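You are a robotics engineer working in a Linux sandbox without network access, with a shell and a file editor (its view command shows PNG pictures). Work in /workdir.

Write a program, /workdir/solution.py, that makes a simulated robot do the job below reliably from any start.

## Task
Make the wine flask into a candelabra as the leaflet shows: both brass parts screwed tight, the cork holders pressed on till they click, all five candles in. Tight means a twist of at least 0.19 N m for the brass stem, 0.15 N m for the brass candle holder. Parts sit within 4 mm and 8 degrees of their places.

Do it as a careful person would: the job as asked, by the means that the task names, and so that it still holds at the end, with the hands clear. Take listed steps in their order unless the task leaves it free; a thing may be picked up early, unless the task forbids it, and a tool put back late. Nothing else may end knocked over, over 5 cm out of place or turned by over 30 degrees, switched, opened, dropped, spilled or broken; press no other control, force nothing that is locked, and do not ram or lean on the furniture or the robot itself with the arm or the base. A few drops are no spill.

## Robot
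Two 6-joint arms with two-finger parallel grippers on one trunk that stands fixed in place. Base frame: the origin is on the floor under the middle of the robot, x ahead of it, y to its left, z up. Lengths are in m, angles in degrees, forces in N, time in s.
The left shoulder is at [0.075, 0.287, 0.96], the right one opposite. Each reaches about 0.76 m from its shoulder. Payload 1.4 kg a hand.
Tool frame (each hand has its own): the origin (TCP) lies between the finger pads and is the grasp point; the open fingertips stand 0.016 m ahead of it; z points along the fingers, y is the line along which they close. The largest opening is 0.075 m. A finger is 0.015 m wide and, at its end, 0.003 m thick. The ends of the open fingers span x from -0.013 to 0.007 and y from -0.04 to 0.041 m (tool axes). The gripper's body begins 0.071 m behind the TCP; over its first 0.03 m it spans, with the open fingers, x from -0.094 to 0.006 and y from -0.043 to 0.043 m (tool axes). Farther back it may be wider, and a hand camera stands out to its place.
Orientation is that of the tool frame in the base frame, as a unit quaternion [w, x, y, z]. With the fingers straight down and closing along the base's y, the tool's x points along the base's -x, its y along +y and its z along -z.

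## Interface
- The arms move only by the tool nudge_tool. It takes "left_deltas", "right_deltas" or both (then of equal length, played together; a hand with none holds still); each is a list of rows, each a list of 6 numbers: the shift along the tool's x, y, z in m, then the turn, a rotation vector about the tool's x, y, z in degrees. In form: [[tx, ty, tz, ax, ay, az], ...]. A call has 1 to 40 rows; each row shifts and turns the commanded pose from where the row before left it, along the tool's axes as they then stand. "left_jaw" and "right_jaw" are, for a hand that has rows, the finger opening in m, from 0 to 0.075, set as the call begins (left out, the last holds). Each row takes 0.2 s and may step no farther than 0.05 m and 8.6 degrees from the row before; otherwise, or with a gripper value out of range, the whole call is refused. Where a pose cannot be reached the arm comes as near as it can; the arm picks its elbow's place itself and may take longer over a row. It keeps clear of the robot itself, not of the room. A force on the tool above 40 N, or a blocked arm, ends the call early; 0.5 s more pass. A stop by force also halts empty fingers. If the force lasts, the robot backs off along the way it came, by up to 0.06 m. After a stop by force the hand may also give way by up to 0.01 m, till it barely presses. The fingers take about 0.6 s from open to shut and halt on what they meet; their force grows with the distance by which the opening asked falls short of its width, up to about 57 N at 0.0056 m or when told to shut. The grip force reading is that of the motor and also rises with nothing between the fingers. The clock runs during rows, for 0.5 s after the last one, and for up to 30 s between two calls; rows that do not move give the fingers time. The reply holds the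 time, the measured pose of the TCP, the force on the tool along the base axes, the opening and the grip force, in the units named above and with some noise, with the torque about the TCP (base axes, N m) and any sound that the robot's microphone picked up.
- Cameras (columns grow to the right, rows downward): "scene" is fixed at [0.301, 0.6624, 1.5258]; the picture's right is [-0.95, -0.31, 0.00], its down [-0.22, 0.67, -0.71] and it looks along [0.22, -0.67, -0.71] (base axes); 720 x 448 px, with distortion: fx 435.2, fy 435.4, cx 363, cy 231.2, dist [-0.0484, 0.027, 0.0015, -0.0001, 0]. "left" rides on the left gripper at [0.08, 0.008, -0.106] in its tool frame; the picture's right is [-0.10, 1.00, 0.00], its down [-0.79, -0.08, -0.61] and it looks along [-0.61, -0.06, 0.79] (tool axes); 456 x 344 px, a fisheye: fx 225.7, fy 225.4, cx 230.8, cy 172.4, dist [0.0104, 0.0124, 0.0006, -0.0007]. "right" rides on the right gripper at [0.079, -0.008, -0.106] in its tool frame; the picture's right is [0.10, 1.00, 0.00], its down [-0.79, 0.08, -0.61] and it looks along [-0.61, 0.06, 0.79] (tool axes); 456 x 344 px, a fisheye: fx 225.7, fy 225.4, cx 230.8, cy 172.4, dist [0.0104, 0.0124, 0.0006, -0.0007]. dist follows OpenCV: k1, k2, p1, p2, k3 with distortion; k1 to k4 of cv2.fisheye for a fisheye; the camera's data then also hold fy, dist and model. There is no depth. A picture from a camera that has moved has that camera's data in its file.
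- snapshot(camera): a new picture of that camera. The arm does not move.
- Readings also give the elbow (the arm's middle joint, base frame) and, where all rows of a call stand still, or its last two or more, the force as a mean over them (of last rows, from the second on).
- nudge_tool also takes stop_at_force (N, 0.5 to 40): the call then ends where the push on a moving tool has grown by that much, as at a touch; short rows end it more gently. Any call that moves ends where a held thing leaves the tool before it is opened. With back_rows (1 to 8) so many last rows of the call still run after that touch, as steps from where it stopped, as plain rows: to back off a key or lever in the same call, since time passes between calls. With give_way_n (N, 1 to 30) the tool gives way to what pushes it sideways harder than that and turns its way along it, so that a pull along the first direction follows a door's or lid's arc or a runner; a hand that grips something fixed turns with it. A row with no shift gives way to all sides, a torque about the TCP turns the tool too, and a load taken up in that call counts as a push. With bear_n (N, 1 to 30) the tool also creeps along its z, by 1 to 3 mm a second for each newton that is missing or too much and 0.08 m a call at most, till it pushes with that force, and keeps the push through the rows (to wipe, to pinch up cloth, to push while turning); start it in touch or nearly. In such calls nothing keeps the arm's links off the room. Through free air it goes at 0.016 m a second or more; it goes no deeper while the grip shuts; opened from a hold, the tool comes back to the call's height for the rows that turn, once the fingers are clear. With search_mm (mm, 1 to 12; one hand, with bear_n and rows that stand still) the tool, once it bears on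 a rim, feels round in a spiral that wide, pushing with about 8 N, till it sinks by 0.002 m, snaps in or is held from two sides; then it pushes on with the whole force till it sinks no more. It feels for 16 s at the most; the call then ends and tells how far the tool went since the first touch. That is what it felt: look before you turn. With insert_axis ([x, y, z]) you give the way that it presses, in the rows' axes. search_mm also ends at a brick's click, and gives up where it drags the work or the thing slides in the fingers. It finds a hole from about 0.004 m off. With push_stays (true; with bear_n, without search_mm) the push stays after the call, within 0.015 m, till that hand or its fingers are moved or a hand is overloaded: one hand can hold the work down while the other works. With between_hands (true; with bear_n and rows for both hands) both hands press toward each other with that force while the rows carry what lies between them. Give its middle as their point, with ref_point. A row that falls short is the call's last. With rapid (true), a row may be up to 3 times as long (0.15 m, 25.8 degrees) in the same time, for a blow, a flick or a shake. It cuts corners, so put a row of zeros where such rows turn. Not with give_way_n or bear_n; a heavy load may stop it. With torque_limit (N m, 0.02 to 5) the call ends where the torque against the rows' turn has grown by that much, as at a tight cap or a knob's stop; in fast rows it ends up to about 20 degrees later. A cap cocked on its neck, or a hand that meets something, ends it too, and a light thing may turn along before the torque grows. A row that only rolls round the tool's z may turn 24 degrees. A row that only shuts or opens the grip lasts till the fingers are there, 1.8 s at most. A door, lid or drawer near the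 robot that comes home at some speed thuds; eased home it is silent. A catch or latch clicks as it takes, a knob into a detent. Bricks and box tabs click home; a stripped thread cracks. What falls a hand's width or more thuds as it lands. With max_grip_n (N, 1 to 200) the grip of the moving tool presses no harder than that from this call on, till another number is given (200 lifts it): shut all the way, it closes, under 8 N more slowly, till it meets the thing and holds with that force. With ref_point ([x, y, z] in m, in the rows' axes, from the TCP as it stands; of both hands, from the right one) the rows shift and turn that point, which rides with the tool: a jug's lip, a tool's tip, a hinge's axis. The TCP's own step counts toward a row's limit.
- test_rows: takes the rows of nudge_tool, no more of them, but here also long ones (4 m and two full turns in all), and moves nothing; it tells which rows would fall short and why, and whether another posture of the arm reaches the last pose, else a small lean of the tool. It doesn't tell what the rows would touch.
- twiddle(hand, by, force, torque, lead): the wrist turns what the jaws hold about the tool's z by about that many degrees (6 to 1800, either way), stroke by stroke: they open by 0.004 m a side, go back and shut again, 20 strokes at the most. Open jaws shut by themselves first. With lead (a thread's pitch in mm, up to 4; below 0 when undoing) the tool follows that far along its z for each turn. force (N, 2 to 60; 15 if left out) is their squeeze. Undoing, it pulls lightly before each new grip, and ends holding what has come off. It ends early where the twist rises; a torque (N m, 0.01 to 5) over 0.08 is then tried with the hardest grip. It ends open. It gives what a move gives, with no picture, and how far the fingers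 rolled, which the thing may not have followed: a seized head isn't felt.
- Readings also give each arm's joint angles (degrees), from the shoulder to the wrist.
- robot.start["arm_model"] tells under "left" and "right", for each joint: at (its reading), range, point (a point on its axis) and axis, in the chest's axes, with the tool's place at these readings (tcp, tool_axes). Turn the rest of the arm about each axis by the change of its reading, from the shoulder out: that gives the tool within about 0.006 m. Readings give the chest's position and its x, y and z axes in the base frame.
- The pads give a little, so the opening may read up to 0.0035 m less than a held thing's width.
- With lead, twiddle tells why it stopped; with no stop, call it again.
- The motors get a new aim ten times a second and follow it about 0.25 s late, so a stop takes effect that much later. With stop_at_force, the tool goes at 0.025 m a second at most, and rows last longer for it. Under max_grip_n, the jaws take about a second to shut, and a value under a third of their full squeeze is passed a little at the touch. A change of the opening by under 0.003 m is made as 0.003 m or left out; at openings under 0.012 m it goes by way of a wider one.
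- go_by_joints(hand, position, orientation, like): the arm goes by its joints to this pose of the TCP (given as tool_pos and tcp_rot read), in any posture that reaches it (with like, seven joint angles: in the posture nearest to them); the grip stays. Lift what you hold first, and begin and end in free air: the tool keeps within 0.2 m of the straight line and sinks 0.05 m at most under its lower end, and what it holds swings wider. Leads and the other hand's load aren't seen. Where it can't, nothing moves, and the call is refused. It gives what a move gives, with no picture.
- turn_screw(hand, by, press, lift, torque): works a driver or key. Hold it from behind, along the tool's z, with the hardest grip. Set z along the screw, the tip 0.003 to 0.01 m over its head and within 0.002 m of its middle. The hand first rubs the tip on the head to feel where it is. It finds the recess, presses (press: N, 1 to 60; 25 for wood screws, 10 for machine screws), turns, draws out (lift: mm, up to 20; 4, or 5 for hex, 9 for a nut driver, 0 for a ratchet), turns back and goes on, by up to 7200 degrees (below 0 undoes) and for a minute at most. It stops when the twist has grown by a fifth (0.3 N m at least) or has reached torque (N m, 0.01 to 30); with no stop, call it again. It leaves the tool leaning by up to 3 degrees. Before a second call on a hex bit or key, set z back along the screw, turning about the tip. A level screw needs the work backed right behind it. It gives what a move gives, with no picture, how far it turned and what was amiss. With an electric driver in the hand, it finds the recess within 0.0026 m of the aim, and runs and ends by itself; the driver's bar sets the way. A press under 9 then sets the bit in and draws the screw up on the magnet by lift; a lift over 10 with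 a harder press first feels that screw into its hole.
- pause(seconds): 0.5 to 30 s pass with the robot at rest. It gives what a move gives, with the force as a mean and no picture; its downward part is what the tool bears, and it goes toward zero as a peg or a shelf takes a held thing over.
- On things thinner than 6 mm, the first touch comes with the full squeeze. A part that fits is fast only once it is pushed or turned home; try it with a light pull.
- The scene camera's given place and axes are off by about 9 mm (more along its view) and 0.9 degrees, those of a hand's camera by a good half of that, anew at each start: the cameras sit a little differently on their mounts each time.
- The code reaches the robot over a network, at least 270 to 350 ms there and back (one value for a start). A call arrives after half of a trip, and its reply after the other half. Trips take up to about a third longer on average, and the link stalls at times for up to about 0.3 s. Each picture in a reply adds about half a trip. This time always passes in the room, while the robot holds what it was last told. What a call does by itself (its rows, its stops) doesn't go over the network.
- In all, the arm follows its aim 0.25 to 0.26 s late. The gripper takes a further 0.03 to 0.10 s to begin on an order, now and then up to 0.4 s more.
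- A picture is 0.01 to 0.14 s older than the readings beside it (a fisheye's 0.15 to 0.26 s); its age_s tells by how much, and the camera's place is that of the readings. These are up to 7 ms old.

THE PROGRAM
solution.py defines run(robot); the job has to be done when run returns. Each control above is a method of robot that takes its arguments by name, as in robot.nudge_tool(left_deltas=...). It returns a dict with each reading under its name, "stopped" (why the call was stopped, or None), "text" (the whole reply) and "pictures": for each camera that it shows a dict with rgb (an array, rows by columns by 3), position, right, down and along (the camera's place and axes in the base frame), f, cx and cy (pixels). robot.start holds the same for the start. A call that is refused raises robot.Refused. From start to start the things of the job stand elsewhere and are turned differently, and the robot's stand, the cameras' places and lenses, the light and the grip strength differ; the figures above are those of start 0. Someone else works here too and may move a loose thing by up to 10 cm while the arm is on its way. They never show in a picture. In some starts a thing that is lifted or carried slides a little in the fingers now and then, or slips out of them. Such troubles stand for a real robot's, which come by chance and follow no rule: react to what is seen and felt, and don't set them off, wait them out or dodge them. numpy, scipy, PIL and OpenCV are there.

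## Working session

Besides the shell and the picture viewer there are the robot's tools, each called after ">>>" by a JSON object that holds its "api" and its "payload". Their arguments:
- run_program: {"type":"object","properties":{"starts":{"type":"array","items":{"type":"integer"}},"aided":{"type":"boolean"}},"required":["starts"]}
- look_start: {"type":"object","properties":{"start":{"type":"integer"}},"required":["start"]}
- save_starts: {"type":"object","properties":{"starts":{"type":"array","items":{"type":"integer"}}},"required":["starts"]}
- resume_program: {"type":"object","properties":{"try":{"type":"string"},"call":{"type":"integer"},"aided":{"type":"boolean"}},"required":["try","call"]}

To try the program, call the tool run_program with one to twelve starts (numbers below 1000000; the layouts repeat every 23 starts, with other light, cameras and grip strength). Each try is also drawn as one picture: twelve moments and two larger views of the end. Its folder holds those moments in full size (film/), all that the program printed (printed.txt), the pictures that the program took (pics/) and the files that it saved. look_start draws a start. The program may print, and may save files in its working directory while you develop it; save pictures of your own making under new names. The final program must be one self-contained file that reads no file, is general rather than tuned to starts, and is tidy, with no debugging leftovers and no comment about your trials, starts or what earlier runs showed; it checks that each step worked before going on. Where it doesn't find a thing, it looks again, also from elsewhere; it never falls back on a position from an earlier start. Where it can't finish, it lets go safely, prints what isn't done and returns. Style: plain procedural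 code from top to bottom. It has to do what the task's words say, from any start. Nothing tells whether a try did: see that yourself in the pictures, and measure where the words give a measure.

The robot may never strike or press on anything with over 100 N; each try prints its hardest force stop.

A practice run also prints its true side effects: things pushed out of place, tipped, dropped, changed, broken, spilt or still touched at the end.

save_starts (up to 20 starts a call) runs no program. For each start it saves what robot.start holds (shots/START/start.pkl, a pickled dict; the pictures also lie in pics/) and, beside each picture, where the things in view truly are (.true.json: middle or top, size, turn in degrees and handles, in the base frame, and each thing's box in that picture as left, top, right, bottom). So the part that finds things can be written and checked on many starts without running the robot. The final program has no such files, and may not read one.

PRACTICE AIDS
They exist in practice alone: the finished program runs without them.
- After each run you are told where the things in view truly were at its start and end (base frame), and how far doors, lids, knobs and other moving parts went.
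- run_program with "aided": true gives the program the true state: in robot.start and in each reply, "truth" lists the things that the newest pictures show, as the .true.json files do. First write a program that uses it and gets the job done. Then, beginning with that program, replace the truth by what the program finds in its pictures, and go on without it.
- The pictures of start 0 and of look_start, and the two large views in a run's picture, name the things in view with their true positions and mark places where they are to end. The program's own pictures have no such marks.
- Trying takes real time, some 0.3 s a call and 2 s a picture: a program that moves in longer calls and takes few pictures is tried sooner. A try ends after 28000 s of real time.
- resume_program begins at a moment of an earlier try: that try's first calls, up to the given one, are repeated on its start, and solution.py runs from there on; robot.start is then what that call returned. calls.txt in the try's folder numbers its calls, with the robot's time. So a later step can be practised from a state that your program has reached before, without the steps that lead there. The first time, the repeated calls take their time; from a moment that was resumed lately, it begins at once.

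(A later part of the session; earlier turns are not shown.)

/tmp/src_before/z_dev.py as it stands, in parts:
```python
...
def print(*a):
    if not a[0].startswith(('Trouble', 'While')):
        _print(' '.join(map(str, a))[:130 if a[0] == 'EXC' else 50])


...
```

View /workdir/v/a.png

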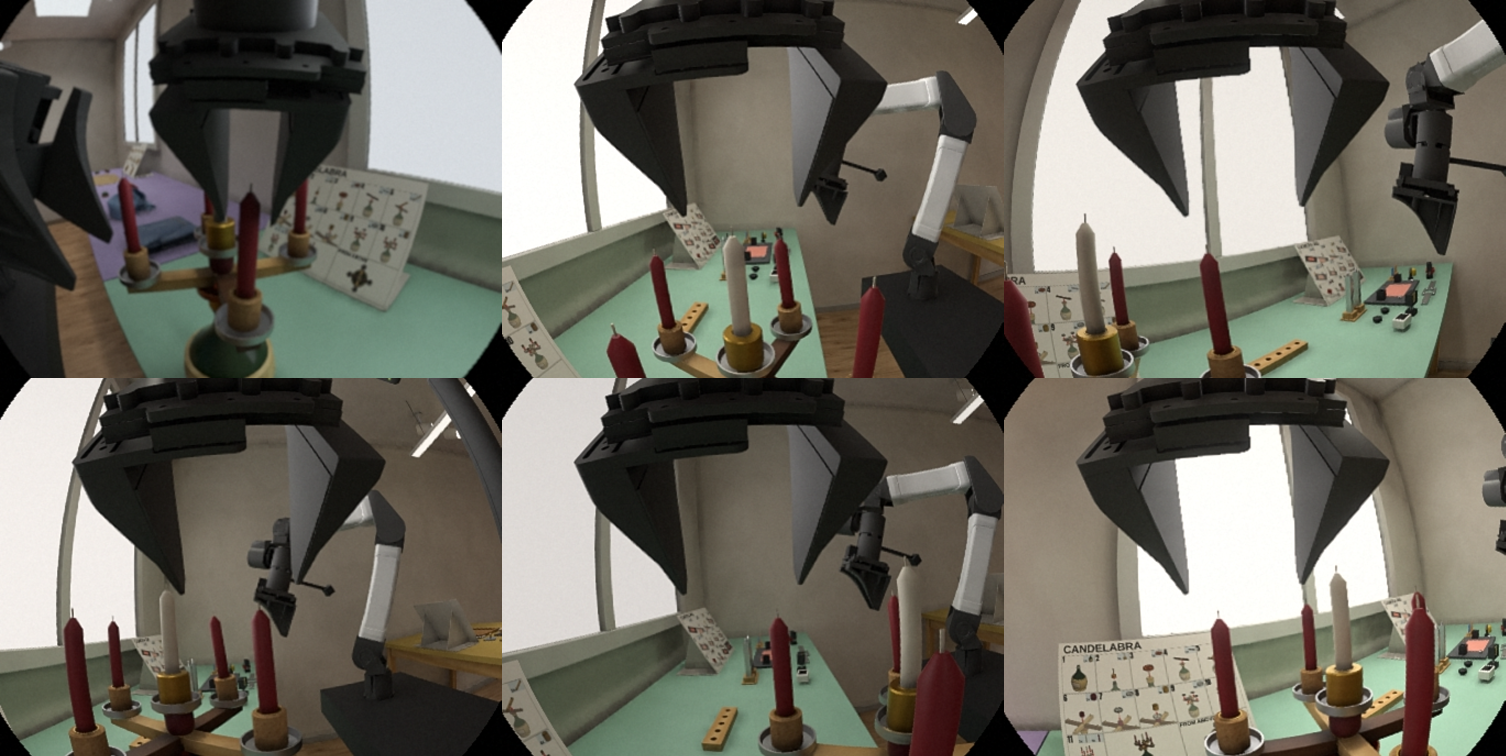

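>>> {"api": "run_program", "payload": {"starts": [243,244,245,246,247,248,249,250,251,252,253,254], "aided": false}}

```text
start 243: the program ran to its end; ended at 2621 s after 1286 calls; force stops 0; side effects: none; picture: runs/056_start243/film.png
truly, at the start (base frame, m): dark arm middle [0.622, 0.127, 0.753], turned 74.0 degrees; pale arm middle [0.524, 0.25, 0.753], turned -94.0 degrees; tin drip dish middle [0.336, 0.168, 0.744], turned 78.0 degrees; red candle middle [0.495, -0.295, 0.787], turned -82.0 degrees; tin drip dish middle [0.264, 0.189, 0.744], turned 20.0 degrees; red candle middle [0.5, -0.33, 0.787], turned -82.0 degrees; tin drip dish middle [0.466, 0.275, 0.744], turned 96.0 degrees; red candle middle [0.505, -0.366, 0.787], turned -82.0 degrees; tin drip dish middle [0.353, 0.395, 0.744], turned 76.0 degrees; red candle middle [0.509, -0.402, 0.787], turned -82.0 degrees; tin drip dish middle [0.392, 0.28, 0.744], turned -8.0 degrees; white candle middle [0.514, -0.438, 0.787], turned -82.0 degrees; brass stem middle [0.343, -0.022, 0.758], turned 26.0 degrees; brass candle holder middle [0.321, -0.127, 0.754], turned 57.0 degrees; cork candle holder middle [0.273, 0.111, 0.754], turned -71.0 degrees; cork candle holder middle [0.311, -0.356, 0.754], turned -94.0 degrees
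truly, at the end (base frame, m): copper drip pan middle [0.416, 0.023, 0.951], turned 82.0 degrees; wooden bead middle [0.415, 0.022, 0.982], turned -42.0 degrees; dark arm middle [0.415, 0.023, 0.969], turned -108.0 degrees; pale arm middle [0.415, 0.022, 0.969], turned -18.0 degrees; tin drip dish middle [0.389, -0.058, 0.975], turned 49.0 degrees; red candle middle [0.442, 0.104, 1.03], turned -24.0 degrees; tin drip dish middle [0.334, 0.049, 0.975], turned 61.0 degrees; red candle middle [0.496, -0.004, 1.03], turned -28.0 degrees; tin drip dish middle [0.416, 0.022, 0.999], turned 32.0 degrees; red candle middle [0.335, 0.049, 1.03], turned 11.0 degrees; tin drip dish middle [0.442, 0.104, 0.975], turned -2.0 degrees; red candle middle [0.389, -0.058, 1.03], turned -14.0 degrees; tin drip dish middle [0.496, -0.004, 0.975], turned -36.0 degrees; white candle middle [0.416, 0.023, 1.054], turned -29.0 degrees; brass stem middle [0.416, 0.023, 0.965], turned -35.0 degrees; brass candle holder middle [0.416, 0.023, 1.011], turned 9.0 degrees
The candelabra is complete.

start 244: the program ran to its end; ended at 2816 s after 1388 calls; force stops 0; side effects: none; picture: runs/056_start244/film.png
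truly, at the start (base frame, m): copper drip pan middle [0.632, -0.083, 0.745], turned -14.0 degrees; wooden bead middle [0.334, -0.199, 0.752], turned 165.0 degrees; dark arm middle [0.582, 0.216, 0.753], turned -96.0 degrees; pale arm middle [0.465, 0.056, 0.753], turned 4.0 degrees; tin drip dish middle [0.503, 0.182, 0.744], turned -164.0 degrees; red candle middle [0.534, -0.256, 0.787], turned -84.0 degrees; tin drip dish middle [0.416, 0.224, 0.744], turned -163.0 degrees; red candle middle [0.538, -0.292, 0.787], turned -84.0 degrees; tin drip dish middle [0.325, -0.028, 0.744], turned -123.0 degrees; red candle middle [0.541, -0.328, 0.787], turned -84.0 degrees; tin drip dish middle [0.426, 0.118, 0.744], turned 155.0 degrees; red candle middle [0.545, -0.363, 0.787], turned -84.0 degrees; tin drip dish middle [0.424, 0.343, 0.744], turned 60.0 degrees; white candle middle [0.549, -0.399, 0.787], turned -84.0 degrees; brass stem middle [0.645, 0.011, 0.758], turned 25.0 degrees; brass candle holder middle [0.688, -0.233, 0.754], turned 51.0 degrees
truly, at the end (base frame, m): copper drip pan middle [0.397, 0.001, 0.951], turned 3.0 degrees; wooden bead middle [0.397, 0.001, 0.982], turned 153.0 degrees; dark arm middle [0.397, 0.001, 0.969], turned -95.0 degrees; pale arm middle [0.397, 0.001, 0.969], turned -5.0 degrees; tin drip dish middle [0.482, -0.007, 0.975], turned -171.0 degrees; red candle middle [0.482, -0.006, 1.03], turned -50.0 degrees; tin drip dish middle [0.39, -0.083, 0.975], turned 143.0 degrees; red candle middle [0.405, 0.086, 1.03], turned -34.0 degrees; tin drip dish middle [0.397, 0.0, 0.999], turned -107.0 degrees; red candle middle [0.313, 0.01, 1.03], turned -15.0 degrees; tin drip dish middle [0.313, 0.009, 0.975], turned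 147.0 degrees; red candle middle [0.39, -0.084, 1.03], turned -30.0 degrees; tin drip dish middle [0.405, 0.085, 0.975], turned -4.0 degrees; white candle middle [0.398, 0.001, 1.054], turned -30.0 degrees; brass stem middle [0.398, 0.001, 0.965], turned -61.0 degrees; brass candle holder middle [0.398, 0.001, 1.011], turned 89.0 degrees
The candelabra is complete.

start 245: the program ran to its end; ended at 2784 s after 1389 calls; force stops 0; side effects: none; picture: runs/056_start245/film.png
truly, at the start (base frame, m): copper drip pan middle [0.618, -0.311, 0.745], turned 119.0 degrees; wooden bead middle [0.466, 0.036, 0.752], turned -139.0 degrees; dark arm middle [0.398, 0.182, 0.753], turned -99.0 degrees; pale arm middle [0.542, 0.164, 0.753], turned -104.0 degrees; tin drip dish middle [0.328, -0.181, 0.744], turned -2.0 degrees; red candle middle [0.398, -0.376, 0.787], turned -82.0 degrees; tin drip dish middle [0.567, -0.017, 0.744], turned 34.0 degrees; red candle middle [0.403, -0.412, 0.787], turned -82.0 degrees; tin drip dish middle [0.312, 0.278, 0.744], turned -61.0 degrees; red candle middle [0.408, -0.448, 0.787], turned -82.0 degrees; tin drip dish middle [0.494, 0.315, 0.744], turned 122.0 degrees; red candle middle [0.413, -0.483, 0.787], turned -82.0 degrees; tin drip dish middle [0.28, 0.161, 0.744], turned 25.0 degrees; white candle middle [0.419, -0.519, 0.787], turned -82.0 degrees; brass stem middle [0.645, -0.113, 0.758], turned 45.0 degrees; brass candle holder middle [0.319, -0.475, 0.754], turned -56.0 degrees
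truly, at the end (base frame, m): copper drip pan middle [0.409, -0.01, 0.951], turned 177.0 degrees; wooden bead middle [0.409, -0.011, 0.982], turned -138.0 degrees; dark arm middle [0.409, -0.01, 0.969], turned -86.0 degrees; pale arm middle [0.409, -0.01, 0.969], turned 4.0 degrees; tin drip dish middle [0.416, -0.095, 0.975], turned -13.0 degrees; red candle middle [0.494, -0.005, 1.03], turned -19.0 degrees; tin drip dish middle [0.495, -0.005, 0.975], turned 53.0 degrees; red candle middle [0.404, 0.075, 1.03], turned 0.0 degrees; tin drip dish middle [0.403, 0.075, 0.975], turned -51.0 degrees; red candle middle [0.417, -0.095, 1.03], turned -5.0 degrees; tin drip dish middle [0.41, -0.011, 0.999], turned 72.0 degrees; red candle middle [0.326, -0.014, 1.03], turned 20.0 degrees; tin drip dish middle [0.325, -0.016, 0.975], turned 53.0 degrees; white candle middle [0.41, -0.011, 1.054], turned -25.0 degrees; brass stem middle [0.41, -0.011, 0.965], turned 64.0 degrees; brass candle holder middle [0.41, -0.011, 1.011], turned 66.0 degrees
Trouble: the cork holder is not where it was
The candelabra is complete.

start 246: the program ran to its end; ended at 2695 s after 1375 calls; force stops 0; side effects: none; picture: runs/056_start246/film.png
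truly, at the start (base frame, m): copper drip pan middle [0.341, 0.177, 0.745], turned -166.0 degrees; wooden bead middle [0.363, 0.086, 0.752], turned 124.0 degrees; dark arm middle [0.555, 0.27, 0.753], turned -87.0 degrees; pale arm middle [0.499, 0.3, 0.753], turned 90.0 degrees; tin drip dish middle [0.308, 0.018, 0.744], turned 87.0 degrees; red candle middle [0.426, -0.235, 0.787], turned -86.0 degrees; tin drip dish middle [0.32, 0.32, 0.744], turned 20.0 degrees; red candle middle [0.428, -0.271, 0.787], turned -86.0 degrees; tin drip dish middle [0.496, 0.135, 0.744], turned 137.0 degrees; red candle middle [0.431, -0.307, 0.787], turned -86.0 degrees; tin drip dish middle [0.321, -0.092, 0.744], turned 175.0 degrees; red candle middle [0.434, -0.343, 0.787], turned -86.0 degrees; tin drip dish middle [0.43, 0.273, 0.744], turned -65.0 degrees; white candle middle [0.436, -0.379, 0.787], turned -86.0 degrees; brass stem middle [0.643, -0.158, 0.758], turned -121.0 degrees; brass candle holder middle [0.636, -0.254, 0.754], turned -173.0 degrees
truly, at the end (base frame, m): copper drip pan middle [0.393, -0.01, 0.951], turned 157.0 degrees; wooden bead middle [0.393, -0.01, 0.982], turned 59.0 degrees; dark arm middle [0.393, -0.01, 0.969], turned 60.0 degrees; pale arm middle [0.393, -0.01, 0.969], turned 149.0 degrees; tin drip dish middle [0.351, -0.083, 0.975], turned 60.0 degrees; red candle middle [0.351, -0.083, 1.03], turned -59.0 degrees; tin drip dish middle [0.321, 0.034, 0.975], turned -81.0 degrees; red candle middle [0.466, -0.054, 1.03], turned -53.0 degrees; tin drip dish middle [0.466, -0.054, 0.975], turned 120.0 degrees; red candle middle [0.437, 0.063, 1.03], turned -39.0 degrees; tin drip dish middle [0.436, 0.063, 0.975], turned -145.0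 degrees; red candle middle [0.32, 0.034, 1.03], turned -9.0 degrees; tin drip dish middle [0.393, -0.01, 0.999], turned -138.0 degrees; white candle middle [0.393, -0.01, 1.054], turned -29.0 degrees; brass stem middle [0.393, -0.01, 0.965], turned 65.0 degrees; brass candle holder middle [0.393, -0.01, 1.011], turned -179.0 degrees
Trouble: the dark arm is not where it was
The candelabra is complete.

start 247: the program ran to its end; ended at 2846 s after 1489 calls; force stops 0; side effects: none; picture: runs/056_start247/film.png
truly, at the start (base frame, m): copper drip pan middle [0.602, -0.051, 0.745], turned 85.0 degrees; wooden bead middle [0.578, 0.084, 0.752], turned -174.0 degrees; dark arm middle [0.59, 0.285, 0.753], turned -86.0 degrees; pale arm middle [0.429, 0.285, 0.753], turned -5.0 degrees; tin drip dish middle [0.487, 0.097, 0.744], turned 135.0 degrees; red candle middle [0.372, -0.362, 0.787], turned -60.0 degrees; tin drip dish middle [0.36, 0.09, 0.744], turned 104.0 degrees; red candle middle [0.39, -0.393, 0.787], turned -60.0 degrees; tin drip dish middle [0.499, 0.188, 0.744], turned -59.0 degrees; red candle middle [0.408, -0.424, 0.787], turned -60.0 degrees; tin drip dish middle [0.291, 0.199, 0.744], turned 81.0 degrees; red candle middle [0.426, -0.455, 0.787], turned -60.0 degrees; tin drip dish middle [0.39, -0.046, 0.744], turned 166.0 degrees; white candle middle [0.444, -0.486, 0.787], turned -60.0 degrees; brass stem middle [0.293, -0.13, 0.758], turned 106.0 degrees; brass candle holder middle [0.61, -0.145, 0.754], turned -82.0 degrees
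truly, at the end (base frame, m): copper drip pan middle [0.402, -0.015, 0.951], turned 80.0 degrees; wooden bead middle [0.401, -0.015, 0.982], turned 157.0 degrees; dark arm middle [0.402, -0.015, 0.969], turned -96.0 degrees; pale arm middle [0.402, -0.015, 0.969], turned -7.0 degrees; tin drip dish middle [0.393, -0.099, 0.975], turned 106.0 degrees; red candle middle [0.412, 0.07, 1.03], turned 17.0 degrees; tin drip dish middle [0.401, -0.014, 0.999], turned 68.0 degrees; red candle middle [0.486, -0.024, 1.03], turned 11.0 degrees; tin drip dish middle [0.486, -0.025, 0.975], turned -66.0 degrees; red candle middle [0.318, -0.005, 1.03], turned 30.0 degrees; tin drip dish middle [0.318, -0.005, 0.975], turned -11.0 degrees; red candle middle [0.393, -0.099, 1.03], turned 11.0 degrees; tin drip dish middle [0.411, 0.069, 0.975], turned 177.0 degrees; white candle middle [0.402, -0.014, 1.054], turned 47.0 degrees; brass stem middle [0.402, -0.014, 0.965], turned 48.0 degrees; brass candle holder middle [0.402, -0.014, 1.011], turned -88.0 degrees
Trouble: the copper pan is not where it was
The candelabra is complete.

start 248: the program ran to its end; ended at 2917 s after 1470 calls; force stops 0; side effects: none; picture: runs/056_start248/film.png
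truly, at the start (base frame, m): copper drip pan middle [0.65, 0.015, 0.745], turned 1.0 degrees; wooden bead middle [0.447, 0.184, 0.752], turned -23.0 degrees; dark arm middle [0.63, 0.215, 0.753], turned 92.0 degrees; pale arm middle [0.528, 0.209, 0.753], turned -79.0 degrees; tin drip dish middle [0.376, 0.165, 0.744], turned 106.0 degrees; red candle middle [0.561, -0.454, 0.787], turned -126.0 degrees; tin drip dish middle [0.368, 0.328, 0.744], turned 6.0 degrees; red candle middle [0.54, -0.483, 0.787], turned -126.0 degrees; tin drip dish middle [0.443, 0.295, 0.744], turned -2.0 degrees; red candle middle [0.519, -0.512, 0.787], turned -126.0 degrees; tin drip dish middle [0.553, 0.028, 0.744], turned -123.0 degrees; red candle middle [0.498, -0.541, 0.787], turned -126.0 degrees; tin drip dish middle [0.361, 0.259, 0.744], turned -25.0 degrees; white candle middle [0.477, -0.57, 0.787], turned -126.0 degrees; brass stem middle [0.419, 0.059, 0.758], turned -166.0 degrees; brass candle holder middle [0.412, -0.076, 0.754], turned 83.0 degrees
truly, at the end (base frame, m): copper drip pan middle [0.398, 0.001, 0.951], turned 33.0 degrees; wooden bead middle [0.399, 0.0, 0.982], turned -48.0 degrees; dark arm middle [0.399, 0.001, 0.969], turned 83.0 degrees; pale arm middle [0.399, 0.001, 0.969], turned -7.0 degrees; tin drip dish middle [0.41, 0.085, 0.975], turned 88.0 degrees; red candle middle [0.409, 0.086, 1.03], turned -36.0 degrees; tin drip dish middle [0.388, -0.084, 0.975], turned -96.0 degrees; red candle middle [0.483, -0.009, 1.03], turned -50.0 degrees; tin drip dish middle [0.483, -0.01, 0.975], turned -29.0 degrees; red candle middle [0.315, 0.011, 1.03], turned -26.0 degrees; tin drip dish middle [0.399, 0.0, 0.999], turned -104.0 degrees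; red candle middle [0.389, -0.083, 1.03], turned -51.0 degrees; tin drip dish middle [0.315, 0.011, 0.975], turned -45.0 degrees; white candle middle [0.399, 0.0, 1.054], turned -40.0 degrees; brass stem middle [0.399, 0.0, 0.965], turned 145.0 degrees; brass candle holder middle [0.399, 0.0, 1.011], turned 154.0 degrees
Trouble: the brass holder is not where it was
The candelabra is complete.

start 249: the program ran to its end; ended at 2966 s after 1488 calls; force stops 0; side effects: none; picture: runs/056_start249/film.png
truly, at the start (base frame, m): copper drip pan middle [0.3, -0.146, 0.745], turned 47.0 degrees; wooden bead middle [0.276, 0.337, 0.752], turned -172.0 degrees; dark arm middle [0.555, 0.273, 0.753], turned -90.0 degrees; pale arm middle [0.384, 0.163, 0.753], turned -87.0 degrees; tin drip dish middle [0.328, -0.037, 0.744], turned -48.0 degrees; red candle middle [0.641, -0.172, 0.787], turned -99.0 degrees; tin drip dish middle [0.346, 0.336, 0.744], turned -120.0 degrees; red candle middle [0.636, -0.207, 0.787], turned -99.0 degrees; tin drip dish middle [0.324, 0.153, 0.744], turned -158.0 degrees; red candle middle [0.63, -0.243, 0.787], turned -99.0 degrees; tin drip dish middle [0.303, 0.075, 0.744], turned 175.0 degrees; red candle middle [0.625, -0.279, 0.787], turned -99.0 degrees; tin drip dish middle [0.497, 0.124, 0.744], turned -3.0 degrees; white candle middle [0.619, -0.314, 0.787], turned -99.0 degrees; brass stem middle [0.43, -0.17, 0.758], turned 153.0 degrees; cork candle holder middle [0.555, -0.062, 0.754], turned -91.0 degrees
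truly, at the end (base frame, m): copper drip pan middle [0.388, -0.013, 0.951], turned 52.0 degrees; wooden bead middle [0.387, -0.012, 0.982], turned 52.0 degrees; dark arm middle [0.388, -0.012, 0.969], turned -104.0 degrees; pale arm middle [0.388, -0.013, 0.969], turned -14.0 degrees; tin drip dish middle [0.388, -0.012, 0.999], turned -70.0 degrees; red candle middle [0.37, -0.093, 1.03], turned -70.0 degrees; tin drip dish middle [0.369, -0.095, 0.975], turned 119.0 degrees; red candle middle [0.306, 0.01, 1.03], turned -39.0 degrees; tin drip dish middle [0.306, 0.008, 0.975], turned -158.0 degrees; red candle middle [0.471, -0.033, 1.03], turned -60.0 degrees; tin drip dish middle [0.471, -0.033, 0.975], turned 100.0 degrees; red candle middle [0.409, 0.071, 1.03], turned -34.0 degrees; tin drip dish middle [0.408, 0.07, 0.975], turned -24.0 degrees; white candle middle [0.388, -0.013, 1.054], turned -49.0 degrees; brass stem middle [0.388, -0.013, 0.965], turned 80.0 degrees; brass candle holder middle [0.388, -0.013, 1.011], turned 92.0 degrees
Trouble: the right arm was stopped: stopped in row 10 (right hand): the held thing left the tool; the commanded pose is now the measured one
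Trouble: the copper pan is not where it was
The candelabra is complete.

start 250: the program ran to its end; ended at 2830 s after 1397 calls; force stops 0; side effects: none; picture: runs/056_start250/film.png
truly, at the start (base frame, m): copper drip pan middle [0.537, 0.115, 0.745], turned -91.0 degrees; wooden bead middle [0.472, 0.12, 0.752], turned 52.0 degrees; dark arm middle [0.604, 0.377, 0.753], turned 65.0 degrees; pale arm middle [0.49, 0.294, 0.753], turned 76.0 degrees; tin drip dish middle [0.354, 0.051, 0.744], turned -78.0 degrees; red candle middle [0.491, -0.211, 0.787], turned -121.0 degrees; tin drip dish middle [0.621, 0.062, 0.744], turned -94.0 degrees; red candle middle [0.472, -0.242, 0.787], turned -121.0 degrees; tin drip dish middle [0.352, 0.151, 0.744], turned 176.0 degrees; red candle middle [0.454, -0.273, 0.787], turned -121.0 degrees; tin drip dish middle [0.359, 0.317, 0.744], turned -159.0 degrees; red candle middle [0.435, -0.303, 0.787], turned -121.0 degrees; tin drip dish middle [0.461, 0.473, 0.744], turned -35.0 degrees; white candle middle [0.417, -0.334, 0.787], turned -121.0 degrees; brass stem middle [0.265, 0.011, 0.758], turned -172.0 degrees; brass candle holder middle [0.344, -0.142, 0.754], turned 8.0 degrees
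truly, at the end (base frame, m): copper drip pan middle [0.409, -0.016, 0.951], turned -115.0 degrees; wooden bead middle [0.409, -0.015, 0.982], turned 49.0 degrees; dark arm middle [0.409, -0.015, 0.969], turned -87.0 degrees; pale arm middle [0.408, -0.015, 0.969], turned 3.0 degrees; tin drip dish middle [0.409, -0.016, 0.999], turned -77.0 degrees; red candle middle [0.325, -0.019, 1.03], turned -84.0 degrees; tin drip dish middle [0.414, -0.1, 0.975], turned -133.0 degrees; red candle middle [0.415, -0.099, 1.03], turned -100.0 degrees; tin drip dish middle [0.404, 0.07, 0.975], turned 176.0 degrees; red candle middle [0.405, 0.071, 1.03], turned -69.0 degrees; tin drip dish middle [0.323, -0.02, 0.975], turned 97.0 degrees; red candle middle [0.494, -0.01, 1.03], turned -58.0 degrees; tin drip dish middle [0.494, -0.01, 0.975], turned -92.0 degrees; white candle middle [0.409, -0.016, 1.054], turned -60.0 degrees; brass stem middle [0.409, -0.016, 0.965], turned -69.0 degrees; brass candle holder middle [0.409, -0.016, 1.011], turned -5.0 degrees
Trouble: the brass stem is not where it was
The candelabra is complete.

start 251: the program ran to its end; ended at 2996 s after 1487 calls; force stops 0; side effects: none; picture: runs/056_start251/film.png
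truly, at the start (base frame, m): copper drip pan middle [0.666, -0.136, 0.745], turned -97.0 degrees; wooden bead middle [0.462, 0.032, 0.752], turned -147.0 degrees; dark arm middle [0.563, 0.158, 0.753], turned -86.0 degrees; pale arm middle [0.484, 0.373, 0.753], turned -159.0 degrees; tin drip dish middle [0.395, 0.124, 0.744], turned -65.0 degrees; red candle middle [0.558, -0.368, 0.787], turned -71.0 degrees; tin drip dish middle [0.305, 0.071, 0.744], turned -163.0 degrees; red candle middle [0.57, -0.402, 0.787], turned -71.0 degrees; tin drip dish middle [0.303, 0.197, 0.744], turned 156.0 degrees; red candle middle [0.582, -0.436, 0.787], turned -71.0 degrees; tin drip dish middle [0.331, -0.003, 0.744], turned 65.0 degrees; red candle middle [0.594, -0.47, 0.787], turned -71.0 degrees; tin drip dish middle [0.443, 0.256, 0.744], turned 75.0 degrees; white candle middle [0.606, -0.504, 0.787], turned -71.0 degrees; brass stem middle [0.321, 0.351, 0.758], turned -139.0 degrees; brass candle holder middle [0.58, -0.303, 0.754], turned 127.0 degrees
truly, at the end (base frame, m): copper drip pan middle [0.385, -0.008, 0.951], turned -60.0 degrees; wooden bead middle [0.385, -0.008, 0.982], turned -103.0 degrees; dark arm middle [0.385, -0.008, 0.969], turned -94.0 degrees; pale arm middle [0.384, -0.008, 0.969], turned 176.0 degrees; tin drip dish middle [0.39, 0.076, 0.975], turned -71.0 degrees; red candle middle [0.391, 0.077, 1.03], turned -1.0 degrees; tin drip dish middle [0.469, -0.014, 0.975], turned 128.0 degrees; red candle middle [0.47, -0.014, 1.03], turned -6.0 degrees; tin drip dish middle [0.299, -0.002, 0.975], turned 162.0 degrees; red candle middle [0.3, -0.002, 1.03], turned 17.0 degrees; tin drip dish middle [0.379, -0.092, 0.975], turned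 50.0 degrees; red candle middle [0.379, -0.092, 1.03], turned -15.0 degrees; tin drip dish middle [0.384, -0.009, 0.999], turned 31.0 degrees; white candle middle [0.385, -0.008, 1.054], turned -20.0 degrees; brass stem middle [0.385, -0.008, 0.965], turned -119.0 degrees; brass candle holder middle [0.385, -0.008, 1.011], turned -121.0 degrees
Trouble: the left arm was stopped: stopped in row 7 (left hand): the held thing left the tool; the commanded pose is now the measured one
Trouble: the pale arm is not where it was
Trouble: the right arm was stopped: stopped in row 7 (right hand): the held thing left the tool; the commanded pose is now the measured one
The candelabra is complete.

start 252: the program ran to its end; ended at 3305 s after 1553 calls; force stops 0; side effects: none; picture: runs/056_start252/film.png
truly, at the start (base frame, m): copper drip pan middle [0.556, -0.042, 0.745], turned -105.0 degrees; wooden bead middle [0.386, 0.045, 0.752], turned -132.0 degrees; dark arm middle [0.524, 0.265, 0.753], turned 68.0 degrees; pale arm middle [0.438, 0.136, 0.753], turned -95.0 degrees; tin drip dish middle [0.411, 0.37, 0.744], turned -97.0 degrees; red candle middle [0.436, -0.212, 0.787], turned -90.0 degrees; tin drip dish middle [0.227, -0.045, 0.744], turned -147.0 degrees; red candle middle [0.436, -0.248, 0.787], turned -90.0 degrees; tin drip dish middle [0.328, 0.34, 0.744], turned -141.0 degrees; red candle middle [0.436, -0.284, 0.787], turned -90.0 degrees; tin drip dish middle [0.25, 0.107, 0.744], turned 170.0 degrees; red candle middle [0.436, -0.32, 0.787], turned -90.0 degrees; tin drip dish middle [0.236, 0.188, 0.744], turned 79.0 degrees; white candle middle [0.437, -0.356, 0.787], turned -90.0 degrees; brass stem middle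 [0.333, 0.217, 0.758], turned 170.0 degrees; brass candle holder middle [0.225, -0.206, 0.754], turned 176.0 degrees
truly, at the end (base frame, m): copper drip pan middle [0.394, -0.009, 0.951], turned -144.0 degrees; wooden bead middle [0.394, -0.009, 0.982], turned -170.0 degrees; dark arm middle [0.394, -0.009, 0.969], turned -124.0 degrees; pale arm middle [0.395, -0.009, 0.969], turned 146.0 degrees; tin drip dish middle [0.394, -0.009, 0.999], turned 165.0 degrees; red candle middle [0.349, -0.079, 1.03], turned -60.0 degrees; tin drip dish middle [0.348, -0.08, 0.975], turned -123.0 degrees; red candle middle [0.324, 0.039, 1.03], turned -19.0 degrees; tin drip dish middle [0.441, 0.062, 0.975], turned 127.0 degrees; red candle middle [0.466, -0.056, 1.03], turned -49.0 degrees; tin drip dish middle [0.465, -0.056, 0.975], turned 36.0 degrees; red candle middle [0.442, 0.062, 1.03], turned -35.0 degrees; tin drip dish middle [0.324, 0.038, 0.975], turned 145.0 degrees; white candle middle [0.394, -0.009, 1.054], turned -30.0 degrees; brass stem middle [0.394, -0.009, 0.965], turned 53.0 degrees; brass candle holder middle [0.394, -0.009, 1.011], turned -112.0 degrees
Trouble: the brass stem is not where it was put
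Trouble: the left arm was stopped: stopped in row 9 (left hand): the held thing left the tool; the commanded pose is now the measured one
Trouble: the left arm was stopped: stopped in row 14 (left hand): the held thing left the tool; the commanded pose is now the measured one
Trouble: the drip dish is not where it was
The candelabra is complete.

start 253: the program ran to its end; ended at 3005 s after 1542 calls; force stops 0; side effects: none; picture: runs/056_start253/film.png
truly, at the start (base frame, m): copper drip pan middle [0.374, -0.107, 0.745], turned -138.0 degrees; wooden bead middle [0.416, 0.035, 0.752], turned 34.0 degrees; dark arm middle [0.676, 0.232, 0.753], turned 75.0 degrees; pale arm middle [0.478, 0.315, 0.753], turned -13.0 degrees; tin drip dish middle [0.434, 0.115, 0.744], turned -112.0 degrees; red candle middle [0.588, -0.328, 0.787], turned -126.0 degrees; tin drip dish middle [0.565, 0.098, 0.744], turned -101.0 degrees; red candle middle [0.567, -0.357, 0.787], turned -126.0 degrees; tin drip dish middle [0.507, -0.015, 0.744], turned 17.0 degrees; red candle middle [0.545, -0.386, 0.787], turned -126.0 degrees; tin drip dish middle [0.522, 0.201, 0.744], turned 104.0 degrees; red candle middle [0.524, -0.415, 0.787], turned -126.0 degrees; tin drip dish middle [0.46, -0.09, 0.744], turned 11.0 degrees; white candle middle [0.503, -0.444, 0.787], turned -126.0 degrees; brass stem middle [0.401, -0.23, 0.758], turned -12.0 degrees; brass candle holder middle [0.571, 0.027, 0.754], turned -132.0 degrees
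truly, at the end (base frame, m): copper drip pan middle [0.375, 0.01, 0.951], turned -146.0 degrees; wooden bead middle [0.374, 0.009, 0.982], turned 19.0 degrees; dark arm middle [0.374, 0.009, 0.969], turned 73.0 degrees; pale arm middle [0.375, 0.01, 0.969], turned -16.0 degrees; tin drip dish middle [0.293, 0.032, 0.975], turned -116.0 degrees; red candle middle [0.293, 0.033, 1.03], turned -42.0 degrees; tin drip dish middle [0.399, 0.09, 0.975], turned -113.0 degrees; red candle middle [0.457, -0.014, 1.03], turned -75.0 degrees; tin drip dish middle [0.374, 0.01, 0.999], turned -5.0 degrees; red candle middle [0.399, 0.091, 1.03], turned -44.0 degrees; tin drip dish middle [0.457, -0.014, 0.975], turned 89.0 degrees; red candle middle [0.351, -0.072, 1.03], turned -65.0 degrees; tin drip dish middle [0.351, -0.072, 0.975], turned 28.0 degrees; white candle middle [0.375, 0.01, 1.054], turned -45.0 degrees; brass stem middle [0.375, 0.01, 0.965], turned 20.0 degrees; brass candle holder middle [0.375, 0.01, 1.011], turned 171.0 degrees
The candelabra is complete.

start 254: the program ran to its end; ended at 3054 s after 1524 calls; force stops 0; side effects: none; picture: runs/056_start254/film.png
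truly, at the start (base frame, m): copper drip pan middle [0.545, -0.048, 0.745], turned 90.0 degrees; wooden bead middle [0.461, 0.108, 0.752], turned 103.0 degrees; dark arm middle [0.305, 0.485, 0.753], turned 175.0 degrees; pale arm middle [0.382, 0.259, 0.753], turned 81.0 degrees; tin drip dish middle [0.283, 0.382, 0.744], turned -84.0 degrees; red candle middle [0.541, -0.267, 0.787], turned -78.0 degrees; tin drip dish middle [0.291, 0.193, 0.744], turned 93.0 degrees; red candle middle [0.548, -0.302, 0.787], turned -78.0 degrees; tin drip dish middle [0.225, 0.193, 0.744], turned -1.0 degrees; red candle middle [0.556, -0.337, 0.787], turned -78.0 degrees; tin drip dish middle [0.478, 0.183, 0.744], turned 167.0 degrees; red candle middle [0.563, -0.372, 0.787], turned -78.0 degrees; tin drip dish middle [0.232, 0.108, 0.744], turned -26.0 degrees; white candle middle [0.571, -0.408, 0.787], turned -78.0 degrees; brass stem middle [0.3, 0.065, 0.758], turned 109.0 degrees; brass candle holder middle [0.395, -0.477, 0.754], turned 169.0 degrees
truly, at the end (base frame, m): copper drip pan middle [0.414, 0.0, 0.951], turned 74.0 degrees; wooden bead middle [0.413, 0.001, 0.982], turned 97.0 degrees; dark arm middle [0.414, 0.001, 0.969], turned 90.0 degrees; pale arm middle [0.414, 0.001, 0.969], turned 0.0 degrees; tin drip dish middle [0.414, -0.084, 0.975], turned 131.0 degrees; red candle middle [0.499, 0.001, 1.03], turned -38.0 degrees; tin drip dish middle [0.414, 0.085, 0.975], turned 120.0 degrees; red candle middle [0.414, 0.086, 1.03], turned -25.0 degrees; tin drip dish middle [0.328, 0.001, 0.975], turned 46.0 degrees; red candle middle [0.415, -0.084, 1.03], turned -30.0 degrees; tin drip dish middle [0.498, 0.001, 0.975], turned 157.0 degrees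; red candle middle [0.33, 0.002, 1.03], turned -10.0 degrees; tin drip dish middle [0.413, 0.0, 0.999], turned -179.0 degrees; white candle middle [0.413, 0.0, 1.054], turned -30.0 degrees; brass stem middle [0.413, 0.0, 0.965], turned 28.0 degrees; brass candle holder middle [0.413, 0.0, 1.011], turned -120.0 degrees
Trouble: the left arm was stopped: stopped in row 7 (left hand): the held thing left the tool; the commanded pose is now the measured one
Trouble: the dark arm is not where it was
Trouble: the dark arm is not where it was put
The candelabra is complete.
```

```bash
cd /workdir && cmp solution.py old/final055.py && echo same && python -c "import ast;ast.parse(open('solution.py').read());print('ok')" && grep -nE "open\(|imwrite|np\.save|pickle|truth" solution.py | head; wc -l solution.py; ls runs | tail -26; cat runs/056_start254/printed.txt | tail -40
```

```text
same
ok
2258 solution.py
054_start229
054_start230
055_start231
055_start232
055_start233
055_start234
055_start235
055_start236
055_start237
055_start238
055_start239
055_start240
055_start241
055_start242
056_start243
056_start244
056_start245
056_start246
056_start247
056_start248
056_start249
056_start250
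056_start251
056_start252
056_start253
056_start254
Trouble: the left arm was stopped: stopped in row 7 (left hand): the held thing left the tool; the commanded pose is now the measured one
Trouble: the dark arm is not where it was
Trouble: the dark arm is not where it was put
The candelabra is complete.
```

View /workdir/runs/056_start254/film.png

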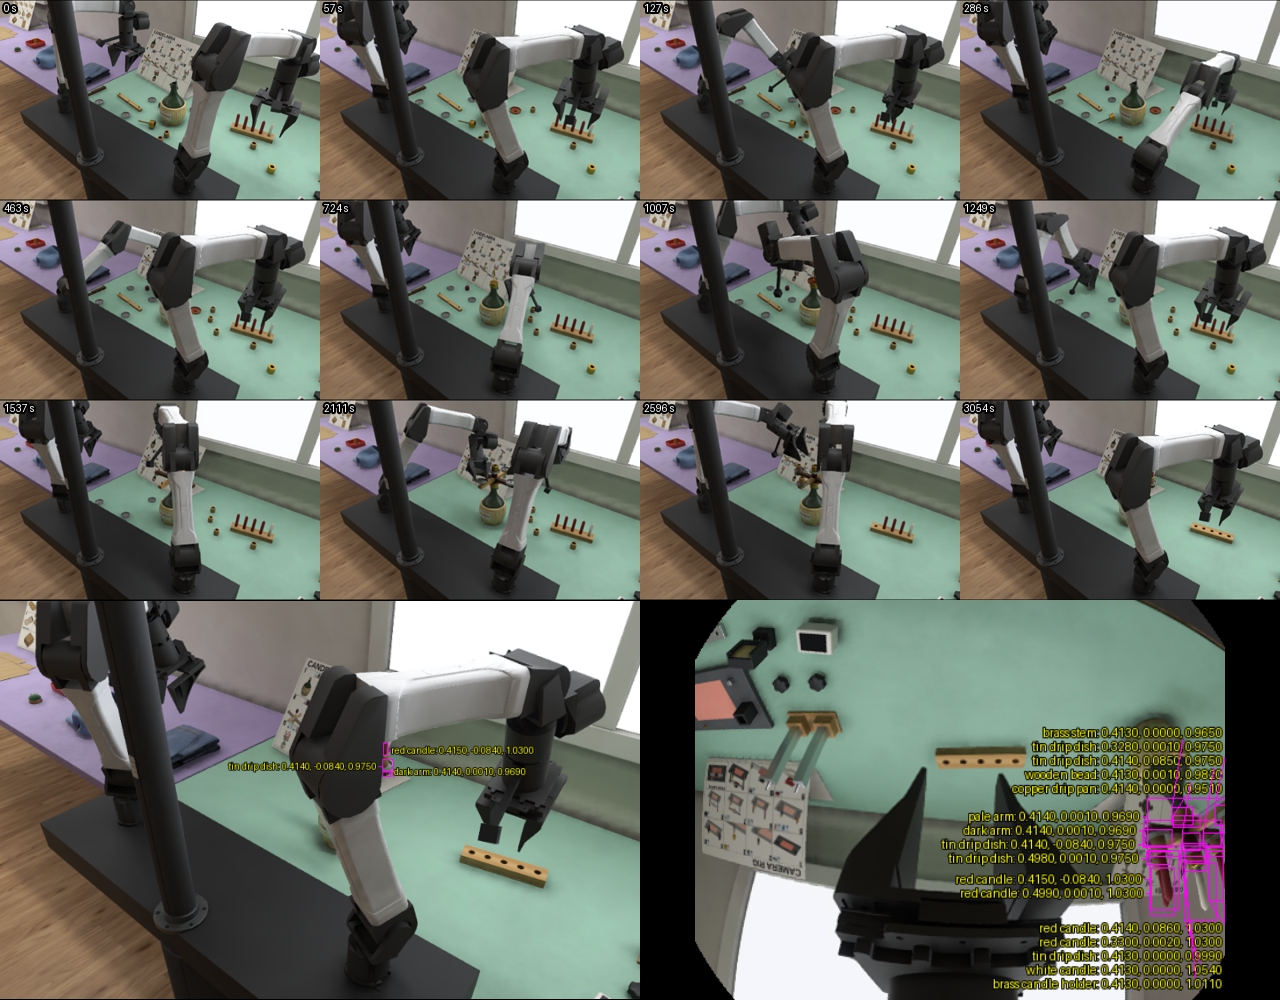

